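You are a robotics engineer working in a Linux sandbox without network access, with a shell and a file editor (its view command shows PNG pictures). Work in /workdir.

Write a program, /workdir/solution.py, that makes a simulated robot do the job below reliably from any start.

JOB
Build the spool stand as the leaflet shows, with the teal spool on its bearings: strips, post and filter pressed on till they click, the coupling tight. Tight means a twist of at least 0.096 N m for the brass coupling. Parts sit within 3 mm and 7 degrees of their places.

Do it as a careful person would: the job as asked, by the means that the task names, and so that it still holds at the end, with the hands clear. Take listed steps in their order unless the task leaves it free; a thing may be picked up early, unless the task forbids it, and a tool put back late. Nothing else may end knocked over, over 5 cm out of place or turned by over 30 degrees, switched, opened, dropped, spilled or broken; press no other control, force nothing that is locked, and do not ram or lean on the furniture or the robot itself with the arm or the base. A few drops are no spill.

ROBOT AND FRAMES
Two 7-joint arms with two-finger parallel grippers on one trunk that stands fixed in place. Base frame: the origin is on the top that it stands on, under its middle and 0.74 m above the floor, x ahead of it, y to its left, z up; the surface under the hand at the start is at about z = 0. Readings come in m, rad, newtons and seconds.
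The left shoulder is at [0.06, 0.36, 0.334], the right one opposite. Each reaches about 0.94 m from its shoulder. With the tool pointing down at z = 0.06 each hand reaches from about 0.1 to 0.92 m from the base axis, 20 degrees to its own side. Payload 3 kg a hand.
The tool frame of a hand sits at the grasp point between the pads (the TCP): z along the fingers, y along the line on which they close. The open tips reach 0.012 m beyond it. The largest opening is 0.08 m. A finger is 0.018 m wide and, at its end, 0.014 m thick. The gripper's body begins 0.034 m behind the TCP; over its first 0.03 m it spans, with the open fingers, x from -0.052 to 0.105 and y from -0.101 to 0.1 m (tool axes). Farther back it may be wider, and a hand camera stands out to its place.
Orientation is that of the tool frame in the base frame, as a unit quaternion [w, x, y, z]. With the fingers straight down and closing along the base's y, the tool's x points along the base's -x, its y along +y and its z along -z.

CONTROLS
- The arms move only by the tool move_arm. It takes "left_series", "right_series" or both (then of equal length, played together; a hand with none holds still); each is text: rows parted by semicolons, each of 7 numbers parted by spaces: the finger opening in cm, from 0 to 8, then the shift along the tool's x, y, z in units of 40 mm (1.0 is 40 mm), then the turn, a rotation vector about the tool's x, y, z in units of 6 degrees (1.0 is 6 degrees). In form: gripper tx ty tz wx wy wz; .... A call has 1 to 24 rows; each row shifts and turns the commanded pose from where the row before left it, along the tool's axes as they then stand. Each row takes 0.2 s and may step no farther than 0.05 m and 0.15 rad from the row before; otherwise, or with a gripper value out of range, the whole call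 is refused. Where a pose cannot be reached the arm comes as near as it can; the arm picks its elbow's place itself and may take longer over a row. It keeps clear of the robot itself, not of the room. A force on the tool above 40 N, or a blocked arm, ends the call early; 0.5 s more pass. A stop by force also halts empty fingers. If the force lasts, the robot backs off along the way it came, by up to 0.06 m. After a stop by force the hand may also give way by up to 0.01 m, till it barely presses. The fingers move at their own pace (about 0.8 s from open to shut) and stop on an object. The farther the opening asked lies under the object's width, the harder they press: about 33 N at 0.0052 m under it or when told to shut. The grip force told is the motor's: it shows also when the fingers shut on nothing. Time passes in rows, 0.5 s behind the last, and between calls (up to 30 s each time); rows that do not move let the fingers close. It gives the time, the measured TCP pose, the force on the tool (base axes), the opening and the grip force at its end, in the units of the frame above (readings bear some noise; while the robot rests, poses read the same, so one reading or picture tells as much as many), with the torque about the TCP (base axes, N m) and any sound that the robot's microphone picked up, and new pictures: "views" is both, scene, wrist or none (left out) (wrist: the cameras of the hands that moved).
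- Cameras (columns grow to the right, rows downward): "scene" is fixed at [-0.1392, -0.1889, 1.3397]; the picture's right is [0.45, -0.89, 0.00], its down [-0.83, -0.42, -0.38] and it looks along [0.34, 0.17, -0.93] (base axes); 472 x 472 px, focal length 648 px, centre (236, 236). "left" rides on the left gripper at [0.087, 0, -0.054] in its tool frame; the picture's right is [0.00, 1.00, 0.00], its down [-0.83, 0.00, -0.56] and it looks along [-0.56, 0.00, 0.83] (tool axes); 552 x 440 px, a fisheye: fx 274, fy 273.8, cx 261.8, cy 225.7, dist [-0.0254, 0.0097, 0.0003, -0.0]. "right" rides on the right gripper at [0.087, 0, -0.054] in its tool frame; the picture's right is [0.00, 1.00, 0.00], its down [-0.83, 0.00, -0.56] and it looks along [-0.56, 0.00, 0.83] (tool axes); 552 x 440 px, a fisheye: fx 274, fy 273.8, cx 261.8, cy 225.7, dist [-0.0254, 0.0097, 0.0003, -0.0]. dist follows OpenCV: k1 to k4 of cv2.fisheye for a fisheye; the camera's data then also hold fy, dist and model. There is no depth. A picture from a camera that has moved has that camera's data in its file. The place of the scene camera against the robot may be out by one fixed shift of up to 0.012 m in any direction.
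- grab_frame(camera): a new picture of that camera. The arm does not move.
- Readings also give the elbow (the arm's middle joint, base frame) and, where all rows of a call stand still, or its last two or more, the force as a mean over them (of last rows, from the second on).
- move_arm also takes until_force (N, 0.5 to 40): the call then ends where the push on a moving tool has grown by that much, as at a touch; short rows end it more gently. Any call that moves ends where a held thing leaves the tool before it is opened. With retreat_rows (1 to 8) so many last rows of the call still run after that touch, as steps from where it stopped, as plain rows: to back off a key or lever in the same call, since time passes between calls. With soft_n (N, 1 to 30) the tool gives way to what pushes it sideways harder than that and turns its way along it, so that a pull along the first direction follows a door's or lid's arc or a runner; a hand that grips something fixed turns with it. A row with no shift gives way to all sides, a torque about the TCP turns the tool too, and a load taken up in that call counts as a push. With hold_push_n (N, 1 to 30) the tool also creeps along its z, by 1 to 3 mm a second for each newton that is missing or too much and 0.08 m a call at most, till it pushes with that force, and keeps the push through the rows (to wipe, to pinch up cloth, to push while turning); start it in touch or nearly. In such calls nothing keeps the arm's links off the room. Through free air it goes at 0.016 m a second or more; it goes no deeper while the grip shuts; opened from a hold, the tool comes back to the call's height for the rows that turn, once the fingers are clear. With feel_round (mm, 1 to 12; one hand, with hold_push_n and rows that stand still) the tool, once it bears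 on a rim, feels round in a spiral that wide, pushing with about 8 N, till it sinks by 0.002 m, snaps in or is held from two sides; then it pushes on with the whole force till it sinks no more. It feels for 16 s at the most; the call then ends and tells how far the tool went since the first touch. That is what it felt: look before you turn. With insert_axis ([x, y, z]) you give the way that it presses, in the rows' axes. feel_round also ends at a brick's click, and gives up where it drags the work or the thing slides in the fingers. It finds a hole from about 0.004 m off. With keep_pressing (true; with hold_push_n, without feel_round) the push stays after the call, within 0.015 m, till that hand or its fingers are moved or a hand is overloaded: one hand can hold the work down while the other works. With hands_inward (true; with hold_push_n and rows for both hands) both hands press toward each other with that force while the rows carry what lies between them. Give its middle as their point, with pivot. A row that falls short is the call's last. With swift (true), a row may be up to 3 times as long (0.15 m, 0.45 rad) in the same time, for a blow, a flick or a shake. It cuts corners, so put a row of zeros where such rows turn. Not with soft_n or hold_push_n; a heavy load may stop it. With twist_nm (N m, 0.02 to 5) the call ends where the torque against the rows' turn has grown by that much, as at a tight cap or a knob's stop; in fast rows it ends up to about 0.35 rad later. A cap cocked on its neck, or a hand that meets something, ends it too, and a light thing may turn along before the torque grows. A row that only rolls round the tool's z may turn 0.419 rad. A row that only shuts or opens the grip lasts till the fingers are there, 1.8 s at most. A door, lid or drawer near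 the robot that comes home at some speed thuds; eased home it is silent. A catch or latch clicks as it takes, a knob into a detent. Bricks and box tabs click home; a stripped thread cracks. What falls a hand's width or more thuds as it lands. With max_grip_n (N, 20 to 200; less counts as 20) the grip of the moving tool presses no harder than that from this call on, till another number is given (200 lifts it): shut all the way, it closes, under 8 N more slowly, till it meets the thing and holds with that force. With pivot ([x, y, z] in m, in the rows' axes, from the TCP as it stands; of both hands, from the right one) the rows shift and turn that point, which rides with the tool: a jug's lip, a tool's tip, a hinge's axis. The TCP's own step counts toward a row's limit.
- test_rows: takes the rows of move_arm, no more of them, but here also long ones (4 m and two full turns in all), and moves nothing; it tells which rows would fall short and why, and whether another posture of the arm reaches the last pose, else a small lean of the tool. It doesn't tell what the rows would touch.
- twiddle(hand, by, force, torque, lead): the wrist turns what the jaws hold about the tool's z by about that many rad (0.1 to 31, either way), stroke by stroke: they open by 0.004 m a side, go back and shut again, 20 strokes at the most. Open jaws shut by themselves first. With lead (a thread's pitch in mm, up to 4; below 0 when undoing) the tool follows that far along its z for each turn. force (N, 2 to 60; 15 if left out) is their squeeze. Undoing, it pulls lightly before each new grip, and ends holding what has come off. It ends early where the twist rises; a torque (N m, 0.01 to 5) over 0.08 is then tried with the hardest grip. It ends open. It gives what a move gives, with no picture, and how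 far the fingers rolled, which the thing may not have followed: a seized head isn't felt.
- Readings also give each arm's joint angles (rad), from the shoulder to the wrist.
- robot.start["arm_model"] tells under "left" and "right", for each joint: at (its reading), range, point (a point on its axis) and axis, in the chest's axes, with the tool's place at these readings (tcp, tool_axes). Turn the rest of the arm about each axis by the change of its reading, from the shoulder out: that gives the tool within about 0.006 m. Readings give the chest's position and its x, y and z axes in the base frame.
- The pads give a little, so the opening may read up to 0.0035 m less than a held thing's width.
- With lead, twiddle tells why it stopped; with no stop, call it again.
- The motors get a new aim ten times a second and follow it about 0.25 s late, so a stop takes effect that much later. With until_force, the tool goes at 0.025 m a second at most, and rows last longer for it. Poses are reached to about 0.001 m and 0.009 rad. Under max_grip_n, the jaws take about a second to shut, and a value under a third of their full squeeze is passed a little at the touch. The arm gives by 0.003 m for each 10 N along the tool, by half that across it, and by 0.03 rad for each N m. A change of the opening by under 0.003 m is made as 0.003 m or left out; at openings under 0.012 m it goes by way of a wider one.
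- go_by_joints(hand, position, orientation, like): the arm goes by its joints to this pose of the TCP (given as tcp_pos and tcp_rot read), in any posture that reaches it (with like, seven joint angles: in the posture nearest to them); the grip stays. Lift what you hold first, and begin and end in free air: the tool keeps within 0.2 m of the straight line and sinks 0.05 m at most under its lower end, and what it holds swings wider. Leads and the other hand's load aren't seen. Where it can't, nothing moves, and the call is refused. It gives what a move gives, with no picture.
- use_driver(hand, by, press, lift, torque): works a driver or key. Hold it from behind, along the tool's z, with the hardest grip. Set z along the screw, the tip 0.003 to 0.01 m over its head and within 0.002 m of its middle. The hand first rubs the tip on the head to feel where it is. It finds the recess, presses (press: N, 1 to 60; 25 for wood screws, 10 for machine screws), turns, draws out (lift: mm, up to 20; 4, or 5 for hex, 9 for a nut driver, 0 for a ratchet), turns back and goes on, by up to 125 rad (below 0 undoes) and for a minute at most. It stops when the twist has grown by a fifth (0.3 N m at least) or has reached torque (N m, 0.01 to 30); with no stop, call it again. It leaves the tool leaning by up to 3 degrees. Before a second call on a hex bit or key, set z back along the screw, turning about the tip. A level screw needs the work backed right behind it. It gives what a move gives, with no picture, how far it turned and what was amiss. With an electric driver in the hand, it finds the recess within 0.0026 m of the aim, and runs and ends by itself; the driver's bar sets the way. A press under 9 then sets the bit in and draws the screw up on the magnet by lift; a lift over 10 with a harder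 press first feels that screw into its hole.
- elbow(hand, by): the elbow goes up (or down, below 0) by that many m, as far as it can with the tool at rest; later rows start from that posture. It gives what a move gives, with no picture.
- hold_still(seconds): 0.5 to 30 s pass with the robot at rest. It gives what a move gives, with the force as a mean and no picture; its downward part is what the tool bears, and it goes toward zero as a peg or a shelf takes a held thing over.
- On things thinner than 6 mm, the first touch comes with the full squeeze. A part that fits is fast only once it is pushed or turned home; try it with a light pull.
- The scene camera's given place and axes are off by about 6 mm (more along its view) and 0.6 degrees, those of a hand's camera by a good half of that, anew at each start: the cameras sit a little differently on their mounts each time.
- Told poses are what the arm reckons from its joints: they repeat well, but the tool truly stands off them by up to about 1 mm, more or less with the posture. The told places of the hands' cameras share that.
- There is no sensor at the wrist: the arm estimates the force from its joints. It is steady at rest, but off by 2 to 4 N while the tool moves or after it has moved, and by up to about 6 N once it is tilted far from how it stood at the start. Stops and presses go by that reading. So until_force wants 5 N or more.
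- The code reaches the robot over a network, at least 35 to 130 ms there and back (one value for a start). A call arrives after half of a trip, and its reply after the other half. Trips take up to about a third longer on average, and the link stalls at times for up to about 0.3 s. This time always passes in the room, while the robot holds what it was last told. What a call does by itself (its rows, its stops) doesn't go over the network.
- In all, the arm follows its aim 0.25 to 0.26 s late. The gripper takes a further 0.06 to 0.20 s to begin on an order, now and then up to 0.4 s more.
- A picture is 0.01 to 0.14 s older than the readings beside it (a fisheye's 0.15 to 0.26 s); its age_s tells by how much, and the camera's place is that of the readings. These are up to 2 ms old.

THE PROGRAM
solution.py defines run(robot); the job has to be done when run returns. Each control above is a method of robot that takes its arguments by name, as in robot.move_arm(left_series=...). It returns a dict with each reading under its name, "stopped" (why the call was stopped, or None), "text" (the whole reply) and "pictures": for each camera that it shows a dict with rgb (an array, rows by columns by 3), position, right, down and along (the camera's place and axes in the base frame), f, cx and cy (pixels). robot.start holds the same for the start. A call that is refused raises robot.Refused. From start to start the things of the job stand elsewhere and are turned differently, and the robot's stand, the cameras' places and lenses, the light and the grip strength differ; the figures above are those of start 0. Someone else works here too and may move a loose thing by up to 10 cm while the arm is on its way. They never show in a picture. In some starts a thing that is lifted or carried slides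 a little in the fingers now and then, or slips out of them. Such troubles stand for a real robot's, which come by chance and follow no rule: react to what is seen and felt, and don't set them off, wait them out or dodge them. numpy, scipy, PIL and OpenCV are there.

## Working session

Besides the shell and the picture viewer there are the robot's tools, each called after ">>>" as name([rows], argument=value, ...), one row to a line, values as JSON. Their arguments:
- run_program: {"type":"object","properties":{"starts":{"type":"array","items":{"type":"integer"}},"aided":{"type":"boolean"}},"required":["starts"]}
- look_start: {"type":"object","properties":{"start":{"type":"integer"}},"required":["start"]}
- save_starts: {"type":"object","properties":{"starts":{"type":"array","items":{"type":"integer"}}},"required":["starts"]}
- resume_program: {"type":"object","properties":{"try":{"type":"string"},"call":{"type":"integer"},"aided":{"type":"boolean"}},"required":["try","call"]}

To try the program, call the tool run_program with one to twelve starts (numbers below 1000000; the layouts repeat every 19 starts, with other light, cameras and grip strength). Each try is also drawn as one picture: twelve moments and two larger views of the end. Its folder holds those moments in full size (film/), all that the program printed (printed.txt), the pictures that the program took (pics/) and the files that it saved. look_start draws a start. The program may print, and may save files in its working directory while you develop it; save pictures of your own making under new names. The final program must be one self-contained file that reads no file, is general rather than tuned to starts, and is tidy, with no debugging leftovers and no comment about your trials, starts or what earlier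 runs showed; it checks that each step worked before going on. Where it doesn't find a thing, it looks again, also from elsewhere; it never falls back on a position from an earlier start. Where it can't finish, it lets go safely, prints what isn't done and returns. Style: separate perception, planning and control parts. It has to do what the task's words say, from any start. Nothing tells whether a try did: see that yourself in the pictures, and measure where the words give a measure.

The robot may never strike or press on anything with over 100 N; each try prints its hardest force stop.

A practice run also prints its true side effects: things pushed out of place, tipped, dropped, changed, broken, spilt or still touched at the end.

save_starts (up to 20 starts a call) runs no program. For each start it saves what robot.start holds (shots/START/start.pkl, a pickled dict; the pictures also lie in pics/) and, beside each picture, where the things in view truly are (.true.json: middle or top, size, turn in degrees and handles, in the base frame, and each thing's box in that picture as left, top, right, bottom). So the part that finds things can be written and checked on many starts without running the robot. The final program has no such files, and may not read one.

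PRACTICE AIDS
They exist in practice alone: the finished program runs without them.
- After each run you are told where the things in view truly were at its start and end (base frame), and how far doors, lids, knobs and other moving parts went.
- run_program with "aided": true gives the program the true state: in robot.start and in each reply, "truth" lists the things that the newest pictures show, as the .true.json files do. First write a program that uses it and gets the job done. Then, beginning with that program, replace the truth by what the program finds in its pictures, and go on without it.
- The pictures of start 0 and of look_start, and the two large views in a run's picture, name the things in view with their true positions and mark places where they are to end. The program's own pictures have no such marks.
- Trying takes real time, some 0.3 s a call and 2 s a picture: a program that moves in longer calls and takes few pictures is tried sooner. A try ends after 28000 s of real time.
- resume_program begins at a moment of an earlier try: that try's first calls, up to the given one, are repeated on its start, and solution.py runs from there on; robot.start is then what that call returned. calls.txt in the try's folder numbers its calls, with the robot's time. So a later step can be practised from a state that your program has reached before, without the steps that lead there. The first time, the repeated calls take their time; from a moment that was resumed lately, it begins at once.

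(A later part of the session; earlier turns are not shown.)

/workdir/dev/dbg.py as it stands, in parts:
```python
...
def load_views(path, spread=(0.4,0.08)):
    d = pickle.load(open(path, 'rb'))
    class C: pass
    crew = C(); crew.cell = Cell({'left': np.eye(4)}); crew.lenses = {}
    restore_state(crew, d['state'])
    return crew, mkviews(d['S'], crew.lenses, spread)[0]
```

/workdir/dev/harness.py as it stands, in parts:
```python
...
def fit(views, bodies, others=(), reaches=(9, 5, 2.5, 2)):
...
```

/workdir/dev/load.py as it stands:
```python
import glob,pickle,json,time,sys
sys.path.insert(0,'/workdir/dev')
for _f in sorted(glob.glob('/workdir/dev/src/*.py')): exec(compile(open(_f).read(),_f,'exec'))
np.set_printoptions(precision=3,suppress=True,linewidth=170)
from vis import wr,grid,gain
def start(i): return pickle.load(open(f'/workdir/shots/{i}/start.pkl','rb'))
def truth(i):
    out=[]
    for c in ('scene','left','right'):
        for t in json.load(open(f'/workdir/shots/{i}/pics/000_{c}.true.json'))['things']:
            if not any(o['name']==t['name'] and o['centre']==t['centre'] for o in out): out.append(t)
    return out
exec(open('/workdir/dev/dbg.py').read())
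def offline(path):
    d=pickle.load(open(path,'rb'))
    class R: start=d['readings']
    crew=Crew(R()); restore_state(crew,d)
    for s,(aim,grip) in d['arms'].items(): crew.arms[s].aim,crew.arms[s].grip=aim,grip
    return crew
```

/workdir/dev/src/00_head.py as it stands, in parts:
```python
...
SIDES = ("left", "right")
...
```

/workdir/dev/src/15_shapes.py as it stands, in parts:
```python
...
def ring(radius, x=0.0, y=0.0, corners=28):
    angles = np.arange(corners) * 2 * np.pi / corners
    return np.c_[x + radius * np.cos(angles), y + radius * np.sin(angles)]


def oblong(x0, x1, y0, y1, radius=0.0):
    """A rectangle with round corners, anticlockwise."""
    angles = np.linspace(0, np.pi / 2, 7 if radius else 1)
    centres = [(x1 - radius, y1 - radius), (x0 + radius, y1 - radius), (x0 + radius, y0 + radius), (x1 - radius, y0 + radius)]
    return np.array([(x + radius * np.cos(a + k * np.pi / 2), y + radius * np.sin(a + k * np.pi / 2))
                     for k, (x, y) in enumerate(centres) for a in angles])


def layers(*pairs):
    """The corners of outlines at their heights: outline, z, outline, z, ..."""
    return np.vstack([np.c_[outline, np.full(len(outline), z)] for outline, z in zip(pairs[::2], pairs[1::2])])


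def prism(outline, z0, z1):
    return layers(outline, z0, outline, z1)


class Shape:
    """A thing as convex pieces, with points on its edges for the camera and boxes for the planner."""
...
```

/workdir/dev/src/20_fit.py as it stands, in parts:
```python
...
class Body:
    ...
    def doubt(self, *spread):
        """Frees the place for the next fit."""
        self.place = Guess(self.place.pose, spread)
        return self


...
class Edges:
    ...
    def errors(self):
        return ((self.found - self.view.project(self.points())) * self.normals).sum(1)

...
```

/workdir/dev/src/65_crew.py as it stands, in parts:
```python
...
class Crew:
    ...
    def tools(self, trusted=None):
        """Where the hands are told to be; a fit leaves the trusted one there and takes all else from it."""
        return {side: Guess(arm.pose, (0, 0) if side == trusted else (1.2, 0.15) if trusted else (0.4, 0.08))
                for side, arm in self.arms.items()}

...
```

View /workdir/tmp/a.png

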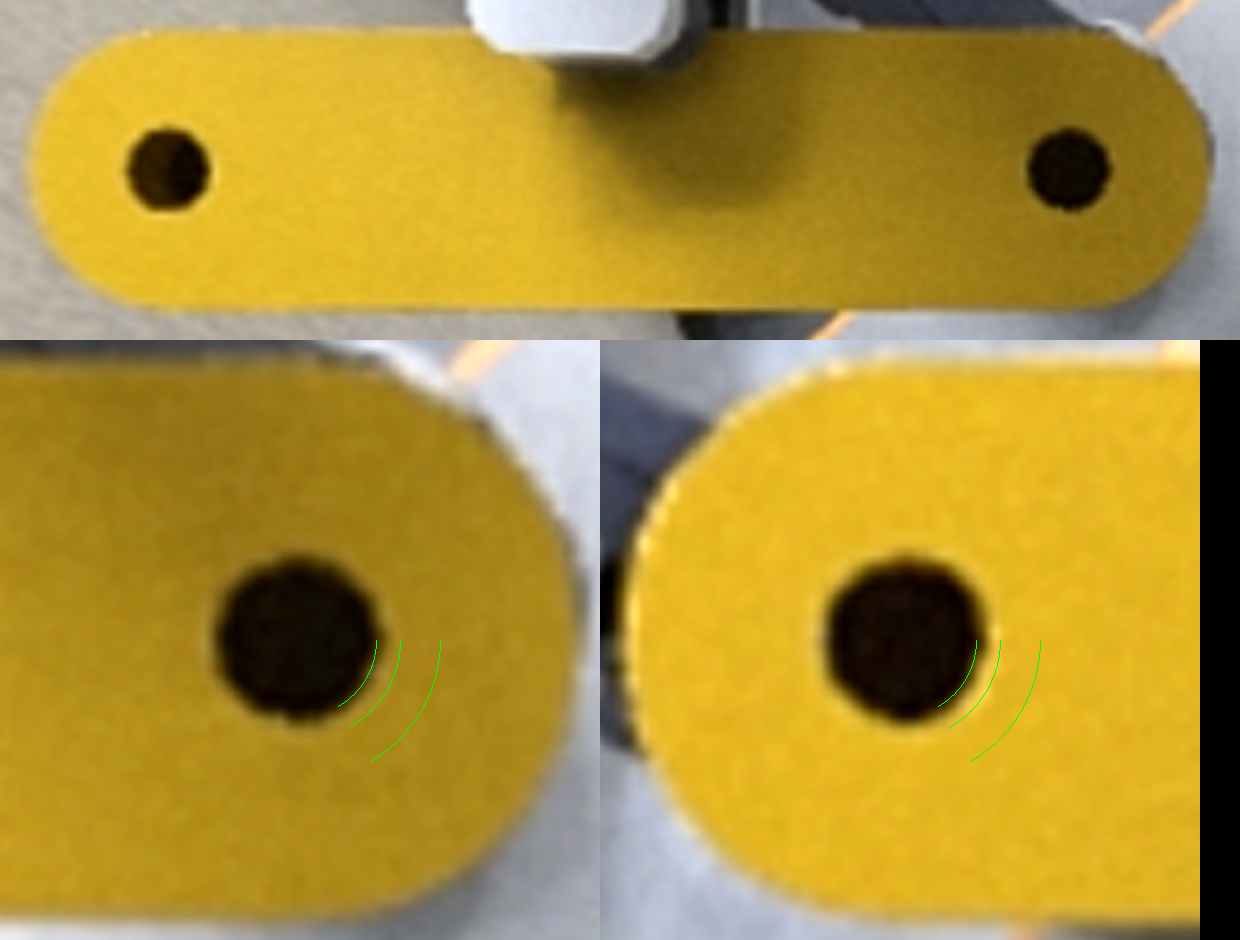

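```bash
cd /workdir; cat > dev/refine.py <<'EOF'
exec(open('dev/load.py').read())
def frame(L=59,top=14,sh=23.5,rc=12,pl=8,tab=30,tb=35,rib=14,r0=13.5,r1=5.5,rh=18,px=45.4,pr=3.8,pc=22.5,pt=24,pe=3.1,cr=5.7,ch=9.5):
    return Shape([(prism(oblong(-L, L, -sh, top, rc), 0, pl), "blue"), (prism(oblong(-tab, tab, -tb, -20), 0, pl), "blue"),
               (prism(oblong(-rib, rib, -r0, -r1), 4, rh), "blue")]
              + [(layers(ring(pr, x), 4, ring(pr, x), pc, ring(pe, x), pt), "blue") for x in (px, -px)]
              + [(prism(ring(cr, x), 4, ch), "blue") for x in (px, -px)], None)
def strip(L=45,r=14,t=9): return Shape([(prism(np.vstack([ring(r, L), ring(r, -L)]), 0, t), "yellow")], None)
def bearing(a=9,b=6,h=3.5): return Shape([(prism(ring(11), -h, h), None)], None, [(o, z, np.sign(z), "red") for o in (ring(a), ring(b, corners=20)[::-1]) for z in (h, -h)])
if os.path.exists('dev/refine_more.py') if (os:=__import__('os')) else 0: exec(open('dev/refine_more.py').read())
def refine(kind, make, files, fixed=(), rounds=3, step=0.25, gamma=1):
    import inspect
    P={k:v.default for k,v in inspect.signature(make).parameters.items()}; names=[k for k in P if k not in fixed]
    cases=[]
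    for f in files:
        crew,V=load_views(f,(0.8,0.1))
        held=[p for p in crew.cell.parts if p.kind.name==kind and p.carrier in SIDES]
        for v in V: v.image=v.image**gamma
        if held:
            V[0].tools[held[0].carrier].spread[:]=1e-7; cases.append((V,held[0].doubt(2,2)))
    def rms(shape):
        out=[]
        for V,b in cases:
            b.shape=shape; E=fit(V,[b],(),(3,2.5))
            out+=[e.errors()[e.contrast>0.1] for e in E]
        r=np.concatenate(out); return np.mean(np.log1p((r/0.5)**2)), np.median(np.abs(r)), np.median(r)
    print(kind,len(cases),'start',np.round(rms(make(**P)),3))
    for it in range(rounds):
        for k in names:
            c=[rms(make(**{**P,k:P[k]+d}))[0] for d in (-step,0,step)]
            cur=c[0]+c[2]-2*c[1]
            if max(c)-min(c)>0.002: P[k]=round(P[k]+(np.clip((c[0]-c[2])/(2*cur),-2,2) if cur>1e-4 else np.sign(c[0]-c[2]))*step,2)
        print(np.round(rms(make(**P)),3),{k:float(v) for k,v in P.items()},flush=True)
if __name__=='__main__':
    kind=sys.argv[1]; files=[f for g in sys.argv[4:] for f in sorted(glob.glob(g))]
    files=[f for f in files if len(pickle.load(open(f,'rb'))['S'])==2]
    refine(kind,globals()[kind],files,sys.argv[3].split(','),gamma=float(sys.argv[2]),rounds=2)
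EOF
export OMP_NUM_THREADS=1 OPENBLAS_NUM_THREADS=1
(for g in 1 ; do timeout 500 python3 dev/refine.py frame $g L 'runs/017*/fits/*.pkl' 'runs/018*/fits/*.pkl'; done > /tmp/r1.txt 2>&1 &) ; for g in 1 2.2; do timeout 200 python3 dev/refine.py bearing $g none 'runs/022*/fits/*.pkl';  timeout 200 python3 dev/refine.py strip $g none 'runs/022*/fits/*.pkl' 'runs/024*/fits/*.pkl'; done; sleep 20; cat /tmp/r1.txt
```

```text
bearing 9 start [ 0.395  0.237 -0.135]
[0.209 0.143 0.035] {'a': 8.69, 'b': 5.9, 'h': 4.0}
[0.206 0.143 0.012] {'a': 8.71, 'b': 5.89, 'h': 3.88}
strip 5 start [ 0.228  0.142 -0.055]
[0.169 0.121 0.019] {'L': 45.4, 'r': 13.9, 't': 8.84}
[0.167 0.118 0.013] {'L': 45.28, 'r': 13.92, 't': 8.85}
bearing 9 start [1.375 0.718 0.498]
[1.002 0.489 0.235] {'a': 9.5, 'b': 5.75, 'h': 3.52}
[ 0.816  0.325 -0.043] {'a': 9.44, 'b': 5.25, 'h': 3.27}
strip 5 start [ 0.367  0.176 -0.005]
[ 0.343  0.182 -0.03 ] {'L': 44.91, 'r': 13.99, 't': 9.12}
[ 0.344  0.178 -0.023] {'L': 44.66, 'r': 13.98, 't': 9.16}
frame 6 start [ 0.394  0.217 -0.069]
[ 0.293  0.173 -0.058] {'L': 59.0, 'top': 13.79, 'sh': 23.47, 'rc': 11.5, 'pl': 8.05, 'tab': 29.87, 'tb': 35.01, 'rib': 14.25, 'r0': 13.71, 'r1': 5.53, 'rh': 18.12, 'px': 45.28, 'pr': 3.78, 'pc': 22.11, 'pt': 23.65, 'pe': 3.14, 'cr': 5.46, 'ch': 9.75}
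[ 0.252  0.156 -0.012] {'L': 59.0, 'top': 13.37, 'sh': 23.37, 'rc': 11.43, 'pl': 8.02, 'tab': 29.84, 'tb': 34.95, 'rib': 14.75, 'r0': 13.46, 'r1': 6.03, 'rh': 18.18, 'px': 45.29, 'pr': 3.76, 'pc': 22.11, 'pt': 23.66, 'pe': 3.07, 'cr': 5.18, 'ch': 9.79}
```

```bash
cd /workdir; wc -l dev/src/* dev/*.py; ls runs
```

```text
   164 dev/src/00_head.py
    27 dev/src/10_hand.py
    85 dev/src/15_shapes.py
    67 dev/src/16_kit.py
   243 dev/src/20_fit.py
   102 dev/src/25_find.py
    81 dev/src/30_cell.py
   284 dev/src/40_kin.py
   185 dev/src/45_grasps.py
   119 dev/src/60_arm.py
   148 dev/src/65_crew.py
   104 dev/src/70_skills.py
     4 dev/build.py
    42 dev/dbg.py
    15 dev/fits.py
    87 dev/harness.py
    21 dev/kin0.py
    47 dev/lib0.py
    19 dev/load.py
    12 dev/mkcells.py
    36 dev/refine.py
    19 dev/t_find.py
    31 dev/t_fit.py
    19 dev/t_plan.py
    27 dev/vis.py
     8 dev/x1.py
    17 dev/x_survey.py
    47 dev/xlib.py
  2060 total
002_start3
003_start3
004_start3
005_start18
006_start17
007_start17
008_start0
008_start1
008_start2
008_start3
008_start4
008_start5
008_start6
008_start7
008_start8
008_start9
009_start10
009_start11
009_start12
009_start13
009_start14
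009_start15
009_start16
009_start17
009_start18
010_start15
011_start15
012_start15
013_start15
014_start15
015_start15
016_start15
017_start15
018_start15
019_start15
020_start15
021_start15
022_start15
023_start15
024_start15
```

```bash
cd /workdir; cat dev/src/00_head.py dev/src/10_hand.py dev/src/15_shapes.py dev/src/16_kit.py
```

```text
"""Builds the spool stand of the leaflet with two arms.

The file has four parts: geometry and the shapes of the kit, perception, planning, and control.
Lengths are in metres, angles in radians, and poses are 4 x 4 matrices in the base frame.
"""
import copy
import itertools

import cv2
import numpy as np
from scipy import ndimage
from scipy.spatial import ConvexHull
from scipy.spatial.transform import Rotation

MM = 0.001
DEG = np.pi / 180
SIDES = ("left", "right")
OTHER = {"left": "right", "right": "left"}


class Trouble(Exception):
    """A step did not work out; the text tells what was seen or felt."""


# ======================================================================================
# Geometry
# ======================================================================================

def pose_of(rot=np.eye(3), pos=(0, 0, 0)):
    pose = np.eye(4)
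    pose[:3, :3], pose[:3, 3] = rot, pos
    return pose


def shift(x=0.0, y=0.0, z=0.0):
    return pose_of(pos=(x, y, z))


def turn(x=0.0, y=0.0, z=0.0):
    """The rotation with this rotation vector."""
    return pose_of(cv2.Rodrigues(np.array([x, y, z], float))[0])


def from_axes(y, z, pos=(0, 0, 0)):
    """The pose with this z axis whose y axis is as near to the given one as can be."""
    z = unit(z)
    x = unit(np.cross(y, z))
    return pose_of(np.stack([x, np.cross(z, x), z], 1), pos)


def inverse(pose):
    return pose_of(pose[:3, :3].T, -pose[:3, :3].T @ pose[:3, 3])


def apply(pose, points):
    return np.asarray(points, float) @ pose[:3, :3].T + pose[:3, 3]


def unit(vectors):
    vectors = np.asarray(vectors, float)
    return vectors / (np.linalg.norm(vectors, axis=-1, keepdims=True) + 1e-12)


def rotvec(rot):
    return Rotation.from_matrix(rot[:3, :3]).as_rotvec()


def yaw_of(pose):
    return np.arctan2(pose[1, 0], pose[0, 0])


def apart(a, b):
    """Distance and angle between two poses."""
    return np.linalg.norm(a[:3, 3] - b[:3, 3]), np.linalg.norm(rotvec(a[:3, :3].T @ b[:3, :3]))


def blend(a, b, share):
    """The pose that share of the way from a to b."""
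    rot = a @ turn(*share * rotvec(a[:3, :3].T @ b[:3, :3]))
    return pose_of(rot[:3, :3], a[:3, 3] + share * (b[:3, 3] - a[:3, 3]))


def between(a, b, step, angle_step):
    """Poses on the straight way from a (left out) to b, no farther apart than the steps."""
    distance, angle = apart(a, b)
    count = max(1, int(np.ceil(max(distance / step, angle / angle_step))))
    return [blend(a, b, (k + 1) / count) for k in range(count)]


class Boxes:
    """A set of oriented boxes."""

    def __init__(self, poses=(), halves=()):
        self.poses = np.array(poses, float).reshape(-1, 4, 4)
        self.halves = np.array(halves, float).reshape(-1, 3)

    @staticmethod
    def spans(*spans):
        """Boxes from (x0, x1, y0, y1, z0, z1) in millimetres."""
        spans = np.array(spans, float).reshape(-1, 3, 2) * MM
        return Boxes([shift(*s.mean(1)) for s in spans], np.abs(spans[..., 1] - spans[..., 0]) / 2)

    def __add__(self, other):
        return Boxes(np.concatenate([self.poses, other.poses]), np.concatenate([self.halves, other.halves]))

    def __len__(self):
        return len(self.halves)

    def moved(self, pose):
        return Boxes(pose @ self.poses, self.halves)

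    def grown(self, margin):
        return Boxes(self.poses, self.halves + margin)

    def distances(self, points):
        """Signed distance of each point to each box."""
        rots = self.poses[:, :3, :3]
        local = points @ rots.transpose(1, 0, 2).reshape(3, -1)
        local = local.reshape(*points.shape[:-1], -1, 3) - np.einsum("bi,bij->bj", self.poses[:, :3, 3], rots)
        over = np.abs(local) - self.halves
        x, y, z = over[..., 0], over[..., 1], over[..., 2]
        outside = np.sqrt(np.maximum(x, 0) ** 2 + np.maximum(y, 0) ** 2 + np.maximum(z, 0) ** 2)
        return outside + np.minimum(np.maximum(np.maximum(x, y), z), 0)

    def gaps(self, other):
        """The gap between each of these boxes and each of the others."""
        a, b = np.indices((len(self), len(other))).reshape(2, -1)
        return box_gaps(self.poses[a], self.halves[a], other.poses[b], other.halves[b]).reshape(len(self), len(other))

    def near(self, points, distance):
        """Those of the boxes that may come within this distance of the box round the points."""
        points = points.reshape(-1, 3)
        low, high = points.min(0) - distance, points.max(0) + distance
        extents = np.einsum("bij,bj->bi", np.abs(self.poses[:, :3, :3]), self.halves)
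        keep = ((self.poses[:, :3, 3] + extents > low) & (self.poses[:, :3, 3] - extents < high)).all(1)
        return Boxes(self.poses[keep], self.halves[keep])

    def hide(self, eye, points):
        """Which of the points lie behind a box as seen from the eye."""
        rots = self.poses[:, :3, :3]
        origin = np.einsum("bi,bij->bj", eye - self.poses[:, :3, 3], rots)
        rays = np.einsum("ni,bij->nbj", points - eye, rots) + 1e-12
        one, two = (-self.halves - origin) / rays, (self.halves - origin) / rays
        enter, leave = np.minimum(one, two).max(-1), np.maximum(one, two).min(-1)
        return ((enter < leave) & (enter > 0) & (enter < 1)).any(-1)


def box_gaps(poses_a, halves_a, poses_b, halves_b):
    """For pairs of boxes, the widest gap along a separating axis (below zero: they overlap)."""
    rot_a = poses_a[:, :3, :3]
    c = rot_a.transpose(0, 2, 1) @ poses_b[:, :3, :3]
    t = np.einsum("ni,nij->nj", poses_b[:, :3, 3] - poses_a[:, :3, 3], rot_a)
    m = np.abs(c)
    face_a = np.abs(t) - halves_a - np.einsum("nij,nj->ni", m, halves_b)
    face_b = np.abs(np.einsum("ni,nij->nj", t, c)) - halves_b - np.einsum("nij,ni->nj", m, halves_a)
    i, k = [1, 2, 0], [2, 0, 1]
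    edge = (np.abs(t[:, k, None] * c[:, i] - t[:, i, None] * c[:, k])
            - halves_a[:, i, None] * m[:, k] - halves_a[:, k, None] * m[:, i]
            - halves_b[:, None, i] * m[:, :, k] - halves_b[:, None, k] * m[:, :, i])
    length = np.sqrt(np.maximum(1 - c * c, 1e-9))
    edge = np.where(length > 0.05, edge / length, -np.inf)
    return np.maximum(np.maximum(face_a.max(1), face_b.max(1)), edge.max((1, 2)))


# ======================================================================================
# Shapes of the hand and of the kit
# ======================================================================================

TIP = 0.012             # how far the fingers reach beyond the TCP
LENS = from_axes((-0.8262, 0, -0.5634), (-0.5634, 0, 0.8262), (0.087, 0, -0.054))   # camera in the tool frame
DOWN = turn(y=np.pi)    # fingers down, camera towards the robot

GRIPPER = Boxes.spans((-20, 20, -102, 102, -60, -34), (-23, 23, -102, 102, -100, -60), (-31, 31, -55, 55, -104, -55))
CAMERA = Boxes.spans((-22, 22, -10, 24, -26, 1)).moved(LENS) + Boxes.spans((25, 85, -12, 12, -125, -85))
PALM = GRIPPER + CAMERA + Boxes.spans((-52.5, 0, -18, 18, -100, -46))


def finger_boxes(opening):
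    half = opening / 2 / MM
    return Boxes.spans(*[span for s in (1, -1) for span in (
        (-9, 9, s * half, s * (half + 14.5), -9, 12), (-10.5, 10.5, s * half, s * (half + 26), -34, -9))])


WRIST = Boxes.spans((-48, 48, -48, 48, -260, -100))


def finger_shadows(opening):
    """What the fingers hide, with a little to spare."""
    return finger_boxes(opening).grown(0.5 * MM)


# For each colour, the weights of red, green and blue whose sum is high on it and low on its surroundings.
KEYS = {"blue": (-0.6, -0.4, 1), "yellow": (0.5, 0.5, -1), "pink": (1, -0.8, -0.2), "brass": (0.8, 0.2, -1),
        "red": (1, -0.6, -0.4), "teal": (-1, 0.6, 0.4), "white": (0.4, 0.35, 0.25), "black": (-0.4, -0.35, -0.25)}
COLOURS = list(KEYS)


def ring(radius, x=0.0, y=0.0, corners=28):
    angles = np.arange(corners) * 2 * np.pi / corners
    return np.c_[x + radius * np.cos(angles), y + radius * np.sin(angles)]


def oblong(x0, x1, y0, y1, radius=0.0):
    """A rectangle with round corners, anticlockwise."""
    angles = np.linspace(0, np.pi / 2, 7 if radius else 1)
    centres = [(x1 - radius, y1 - radius), (x0 + radius, y1 - radius), (x0 + radius, y0 + radius), (x1 - radius, y0 + radius)]
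    return np.array([(x + radius * np.cos(a + k * np.pi / 2), y + radius * np.sin(a + k * np.pi / 2))
                     for k, (x, y) in enumerate(centres) for a in angles])


def layers(*pairs):
    """The corners of outlines at their heights: outline, z, outline, z, ..."""
    return np.vstack([np.c_[outline, np.full(len(outline), z)] for outline, z in zip(pairs[::2], pairs[1::2])])


def prism(outline, z0, z1):
    return layers(outline, z0, outline, z1)


class Shape:
    """A thing as convex pieces, with points on its edges for the camera and boxes for the planner."""

    def __init__(self, pieces, boxes, marks=(), spacing=2.5):
        """pieces: (corners, colour or None); marks: (outline with its colour to the left, z, facing, colour); in mm."""
        self.boxes = boxes
        self.planes, self.piece_colours, samples = [], [], []
        for corners, colour in pieces:
            hull = ConvexHull(corners)
            self.planes.append(np.unique(hull.equations.round(5), axis=0) * (1, 1, 1, MM))
            self.piece_colours.append(COLOURS.index(colour) if colour else -1)
            for face, slot in itertools.product(range(len(hull.simplices)) if colour else (), range(3)):
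                other = hull.neighbors[face, slot]
                one, two = hull.equations[[face, other], :3]
                if face < other and one @ two < 0.9999:
                    a, b = corners[np.delete(hull.simplices[face], slot)]
                    samples += [(*p, *unit(b - a), *one, *two, COLOURS.index(colour), 0) for p in self.along(a, b, spacing)]
        for outline, z, facing, colour in marks:
            corners = layers(outline, z)
            for a, b in zip(corners, np.roll(corners, -1, 0)):
                outward = np.cross(unit(b - a), (0, 0, 1))
                samples += [(*p, *unit(b - a), 0, 0, facing, *outward, COLOURS.index(colour), 1) for p in self.along(a, b, spacing)]
        samples = np.array(samples)
        self.points, self.tangents = samples[:, :3] * MM, samples[:, 3:6]
        self.faces, self.others = samples[:, 6:9], samples[:, 9:12]
        self.colours, self.is_mark = samples[:, 12].astype(int), samples[:, 13] > 0
        self.corners = np.vstack([corners for corners, _ in pieces]) * MM
        self.middle = (self.corners.min(0) + self.corners.max(0)) / 2
        self.radius = np.linalg.norm(self.corners - self.middle, axis=1).max()

    @staticmethod
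    def along(a, b, spacing):
        count = max(1, int(np.linalg.norm(b - a) / spacing))
        return a + (np.arange(count)[:, None] + 0.5) / count * (b - a)

    def edges_seen_from(self, eye):
        """The points on the outline and on the marks that face the eye, with their outward directions."""
        rays = unit(eye - self.points)
        one, two = (rays * self.faces).sum(1), (rays * self.others).sum(1)
        index = np.nonzero(np.where(self.is_mark, one > 0.25, one * two < 0))[0]
        across = unit(np.cross(self.tangents[index], rays[index]))
        side = self.others[index] + self.faces[index] * ~self.is_mark[index, None]
        return index, across * np.sign((across * side).sum(1))[:, None]

    def hits(self, eye, points):
        """Where the ray from the eye through each point enters each piece (1 at the point, infinite for a miss)."""
        out = np.full((len(points), len(self.planes)), np.inf)
        rays = points - eye
        near = np.linalg.norm(np.cross(unit(rays), self.middle - eye), axis=1) < self.radius
        for index, planes in enumerate(self.planes if near.any() else ()):
            slopes = rays[near] @ planes[:, :3].T + 1e-15
            at = -(planes[:, :3] @ eye + planes[:, 3]) / slopes
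            enter, leave = np.where(slopes < 0, at, -np.inf).max(1), np.where(slopes > 0, at, np.inf).min(1)
            out[near, index] = np.where((enter < leave) & (enter > 0), enter, np.inf)
        return out


# The kit, in millimetres. The base's origin is under its middle, with y towards its nose. A frame's origin is on
# its back between the pins, with y towards its top edge; a strip's is on its face with the holes. The other parts
# have z along their axis, from the end that goes on first.
BASE_TOP, SLOT_X, SLOT_Y, SOCKET_Y = 14.0, 16.5, -26.0, 76.0
PIN_X, PIN_TOP, PLATE, SHOULDER = 45.4, 24.0, 8.0, 23.5

BASE_OUTLINE = np.array([(42, -96), (50, -88), (50, 44), (24, 96), (-24, 96), (-50, 44), (-50, -88), (-42, -96)], float)
BASE_HOLES = [oblong(x - 4.4, x + 4.4, SLOT_Y - 30.4, SLOT_Y + 30.4) for x in (SLOT_X, -SLOT_X)]
BASE_HOLES.append(oblong(-13.4, 13.4, SOCKET_Y - 10.4, SOCKET_Y + 10.4))
BASE = Shape([(prism(BASE_OUTLINE, 0, BASE_TOP), None)], Boxes.spans((-50, 50, -96, 62, 0, 14), (-38, 38, 62, 96, 0, 14)),
             [(outline, BASE_TOP, 1, "white") for outline in [BASE_OUTLINE] + [hole[::-1] for hole in BASE_HOLES]], 3.0)

FRAME = Shape([(prism(oblong(-59, 59, -SHOULDER, 14, 12), 0, PLATE), "blue"), (prism(oblong(-30, 30, -35, -20), 0, PLATE), "blue"),
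               (prism(oblong(-14, 14, -13.5, -5.5), 4, 18), "blue")]
              + [(layers(ring(3.8, x), 4, ring(3.8, x), 22.5, ring(3.1, x), PIN_TOP), "blue") for x in (PIN_X, -PIN_X)]
              + [(prism(ring(5.7, x), 4, 9.5), "blue") for x in (PIN_X, -PIN_X)],
              Boxes.spans((-59, 59, -23.5, 14, 0, 8), (-30, 30, -35, -23, 0, 8), (-14, 14, -13.5, -5.5, 8, 18),
                          (41.5, 49.5, -4, 4, 8, 24), (-49.5, -41.5, -4, 4, 8, 24)))

STRIP = Shape([(prism(np.vstack([ring(14, 45), ring(14, -45)]), 0, 9), "yellow")], Boxes.spans((-59, 59, -14, 14, 0, 9)))

SEAL = [(outline, z, np.sign(z), "red") for outline in (ring(9), ring(6, corners=20)[::-1]) for z in (3.5, -3.5)]
BEARING = Shape([(prism(ring(11), -3.5, 3.5), None)], Boxes.spans((-11, 11, -11, 11, -3.5, 3.5)), SEAL)

POST = Shape([(prism(oblong(-13, 13, -10, 10), 0, 70), "blue"), (prism(ring(4), 65, 77), "blue")],
             Boxes.spans((-13, 13, -10, 10, 0, 70), (-4, 4, -4, 4, 70, 77)), spacing=2.0)

COUPLING = Shape([(prism(ring(9 / np.cos(np.pi / 6), corners=6), 0, 12), "brass"), (prism(ring(7.5), 6, 16), "brass"),
                  (prism(ring(4), 10, 23), "black")], Boxes.spans((-10.4, 10.4, -9, 9, 0, 16), (-4, 4, -4, 4, 16, 23)), spacing=1.2)

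FILTER = Shape([(layers(ring(11), 0, ring(11), 22, ring(5), 28), "pink")], Boxes.spans((-11, 11, -11, 11, 0, 28)), spacing=1.8)


SPOOL = Shape([(prism(ring(80, corners=72), z, z + 3), "black") for z in (-28, 25)] + [(prism(ring(62, corners=48), -25, 25), "teal")],
              Boxes([turn(z=k * np.pi / 6) for k in range(6)], [(0.08, 0.0215, 0.028)] * 6), spacing=6.0)

LEAFLET_SLOPE = np.arctan2(265, 186)
LEAFLET = Shape([(prism(oblong(-210, 210, 0, 324), -1, 0), None)], Boxes.spans((-210, 210, 0, 324, -200, 2)),
                [(oblong(-210, 210, 0, 324), 0, 1, "white")], 8.0)


class Kind:
    """A sort of part: its shape, its colour, and the ways in which it can lie on the table (the usual one first)."""

    def __init__(self, name, shape, colour, *attitudes):
        self.name, self.shape, self.colour = name, shape, colour
        self.rests = []
        for attitude in attitudes:
            corners = apply(attitude, shape.corners)
            low, high = corners.min(0), corners.max(0)
            self.rests.append(shift(*-(low + high)[:2] / 2, -low[2]) @ attitude)


UPRIGHT, UPSIDE_DOWN, ON_SIDE = np.eye(4), turn(x=np.pi), turn(y=np.pi / 2) @ turn(z=np.pi / 2)
KINDS = {kind.name: kind for kind in (
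    Kind("base", BASE, "white", turn(z=np.pi / 2)),
    Kind("frame", FRAME, "blue", UPRIGHT),
    Kind("bearing", BEARING, "red", UPRIGHT),
    Kind("strip", STRIP, "yellow", UPRIGHT),
    Kind("post", POST, "blue", ON_SIDE),
    Kind("coupling", COUPLING, "brass", ON_SIDE),
    Kind("filter", FILTER, "pink", ON_SIDE),
    Kind("spool", SPOOL, "teal", turn(x=np.pi / 2)))}
KINDS["bearing"].rests.insert(0, shift(z=0.0145))
KINDS["spool"].rests = [shift(z=0.004) @ KINDS["spool"].rests[0]]
```

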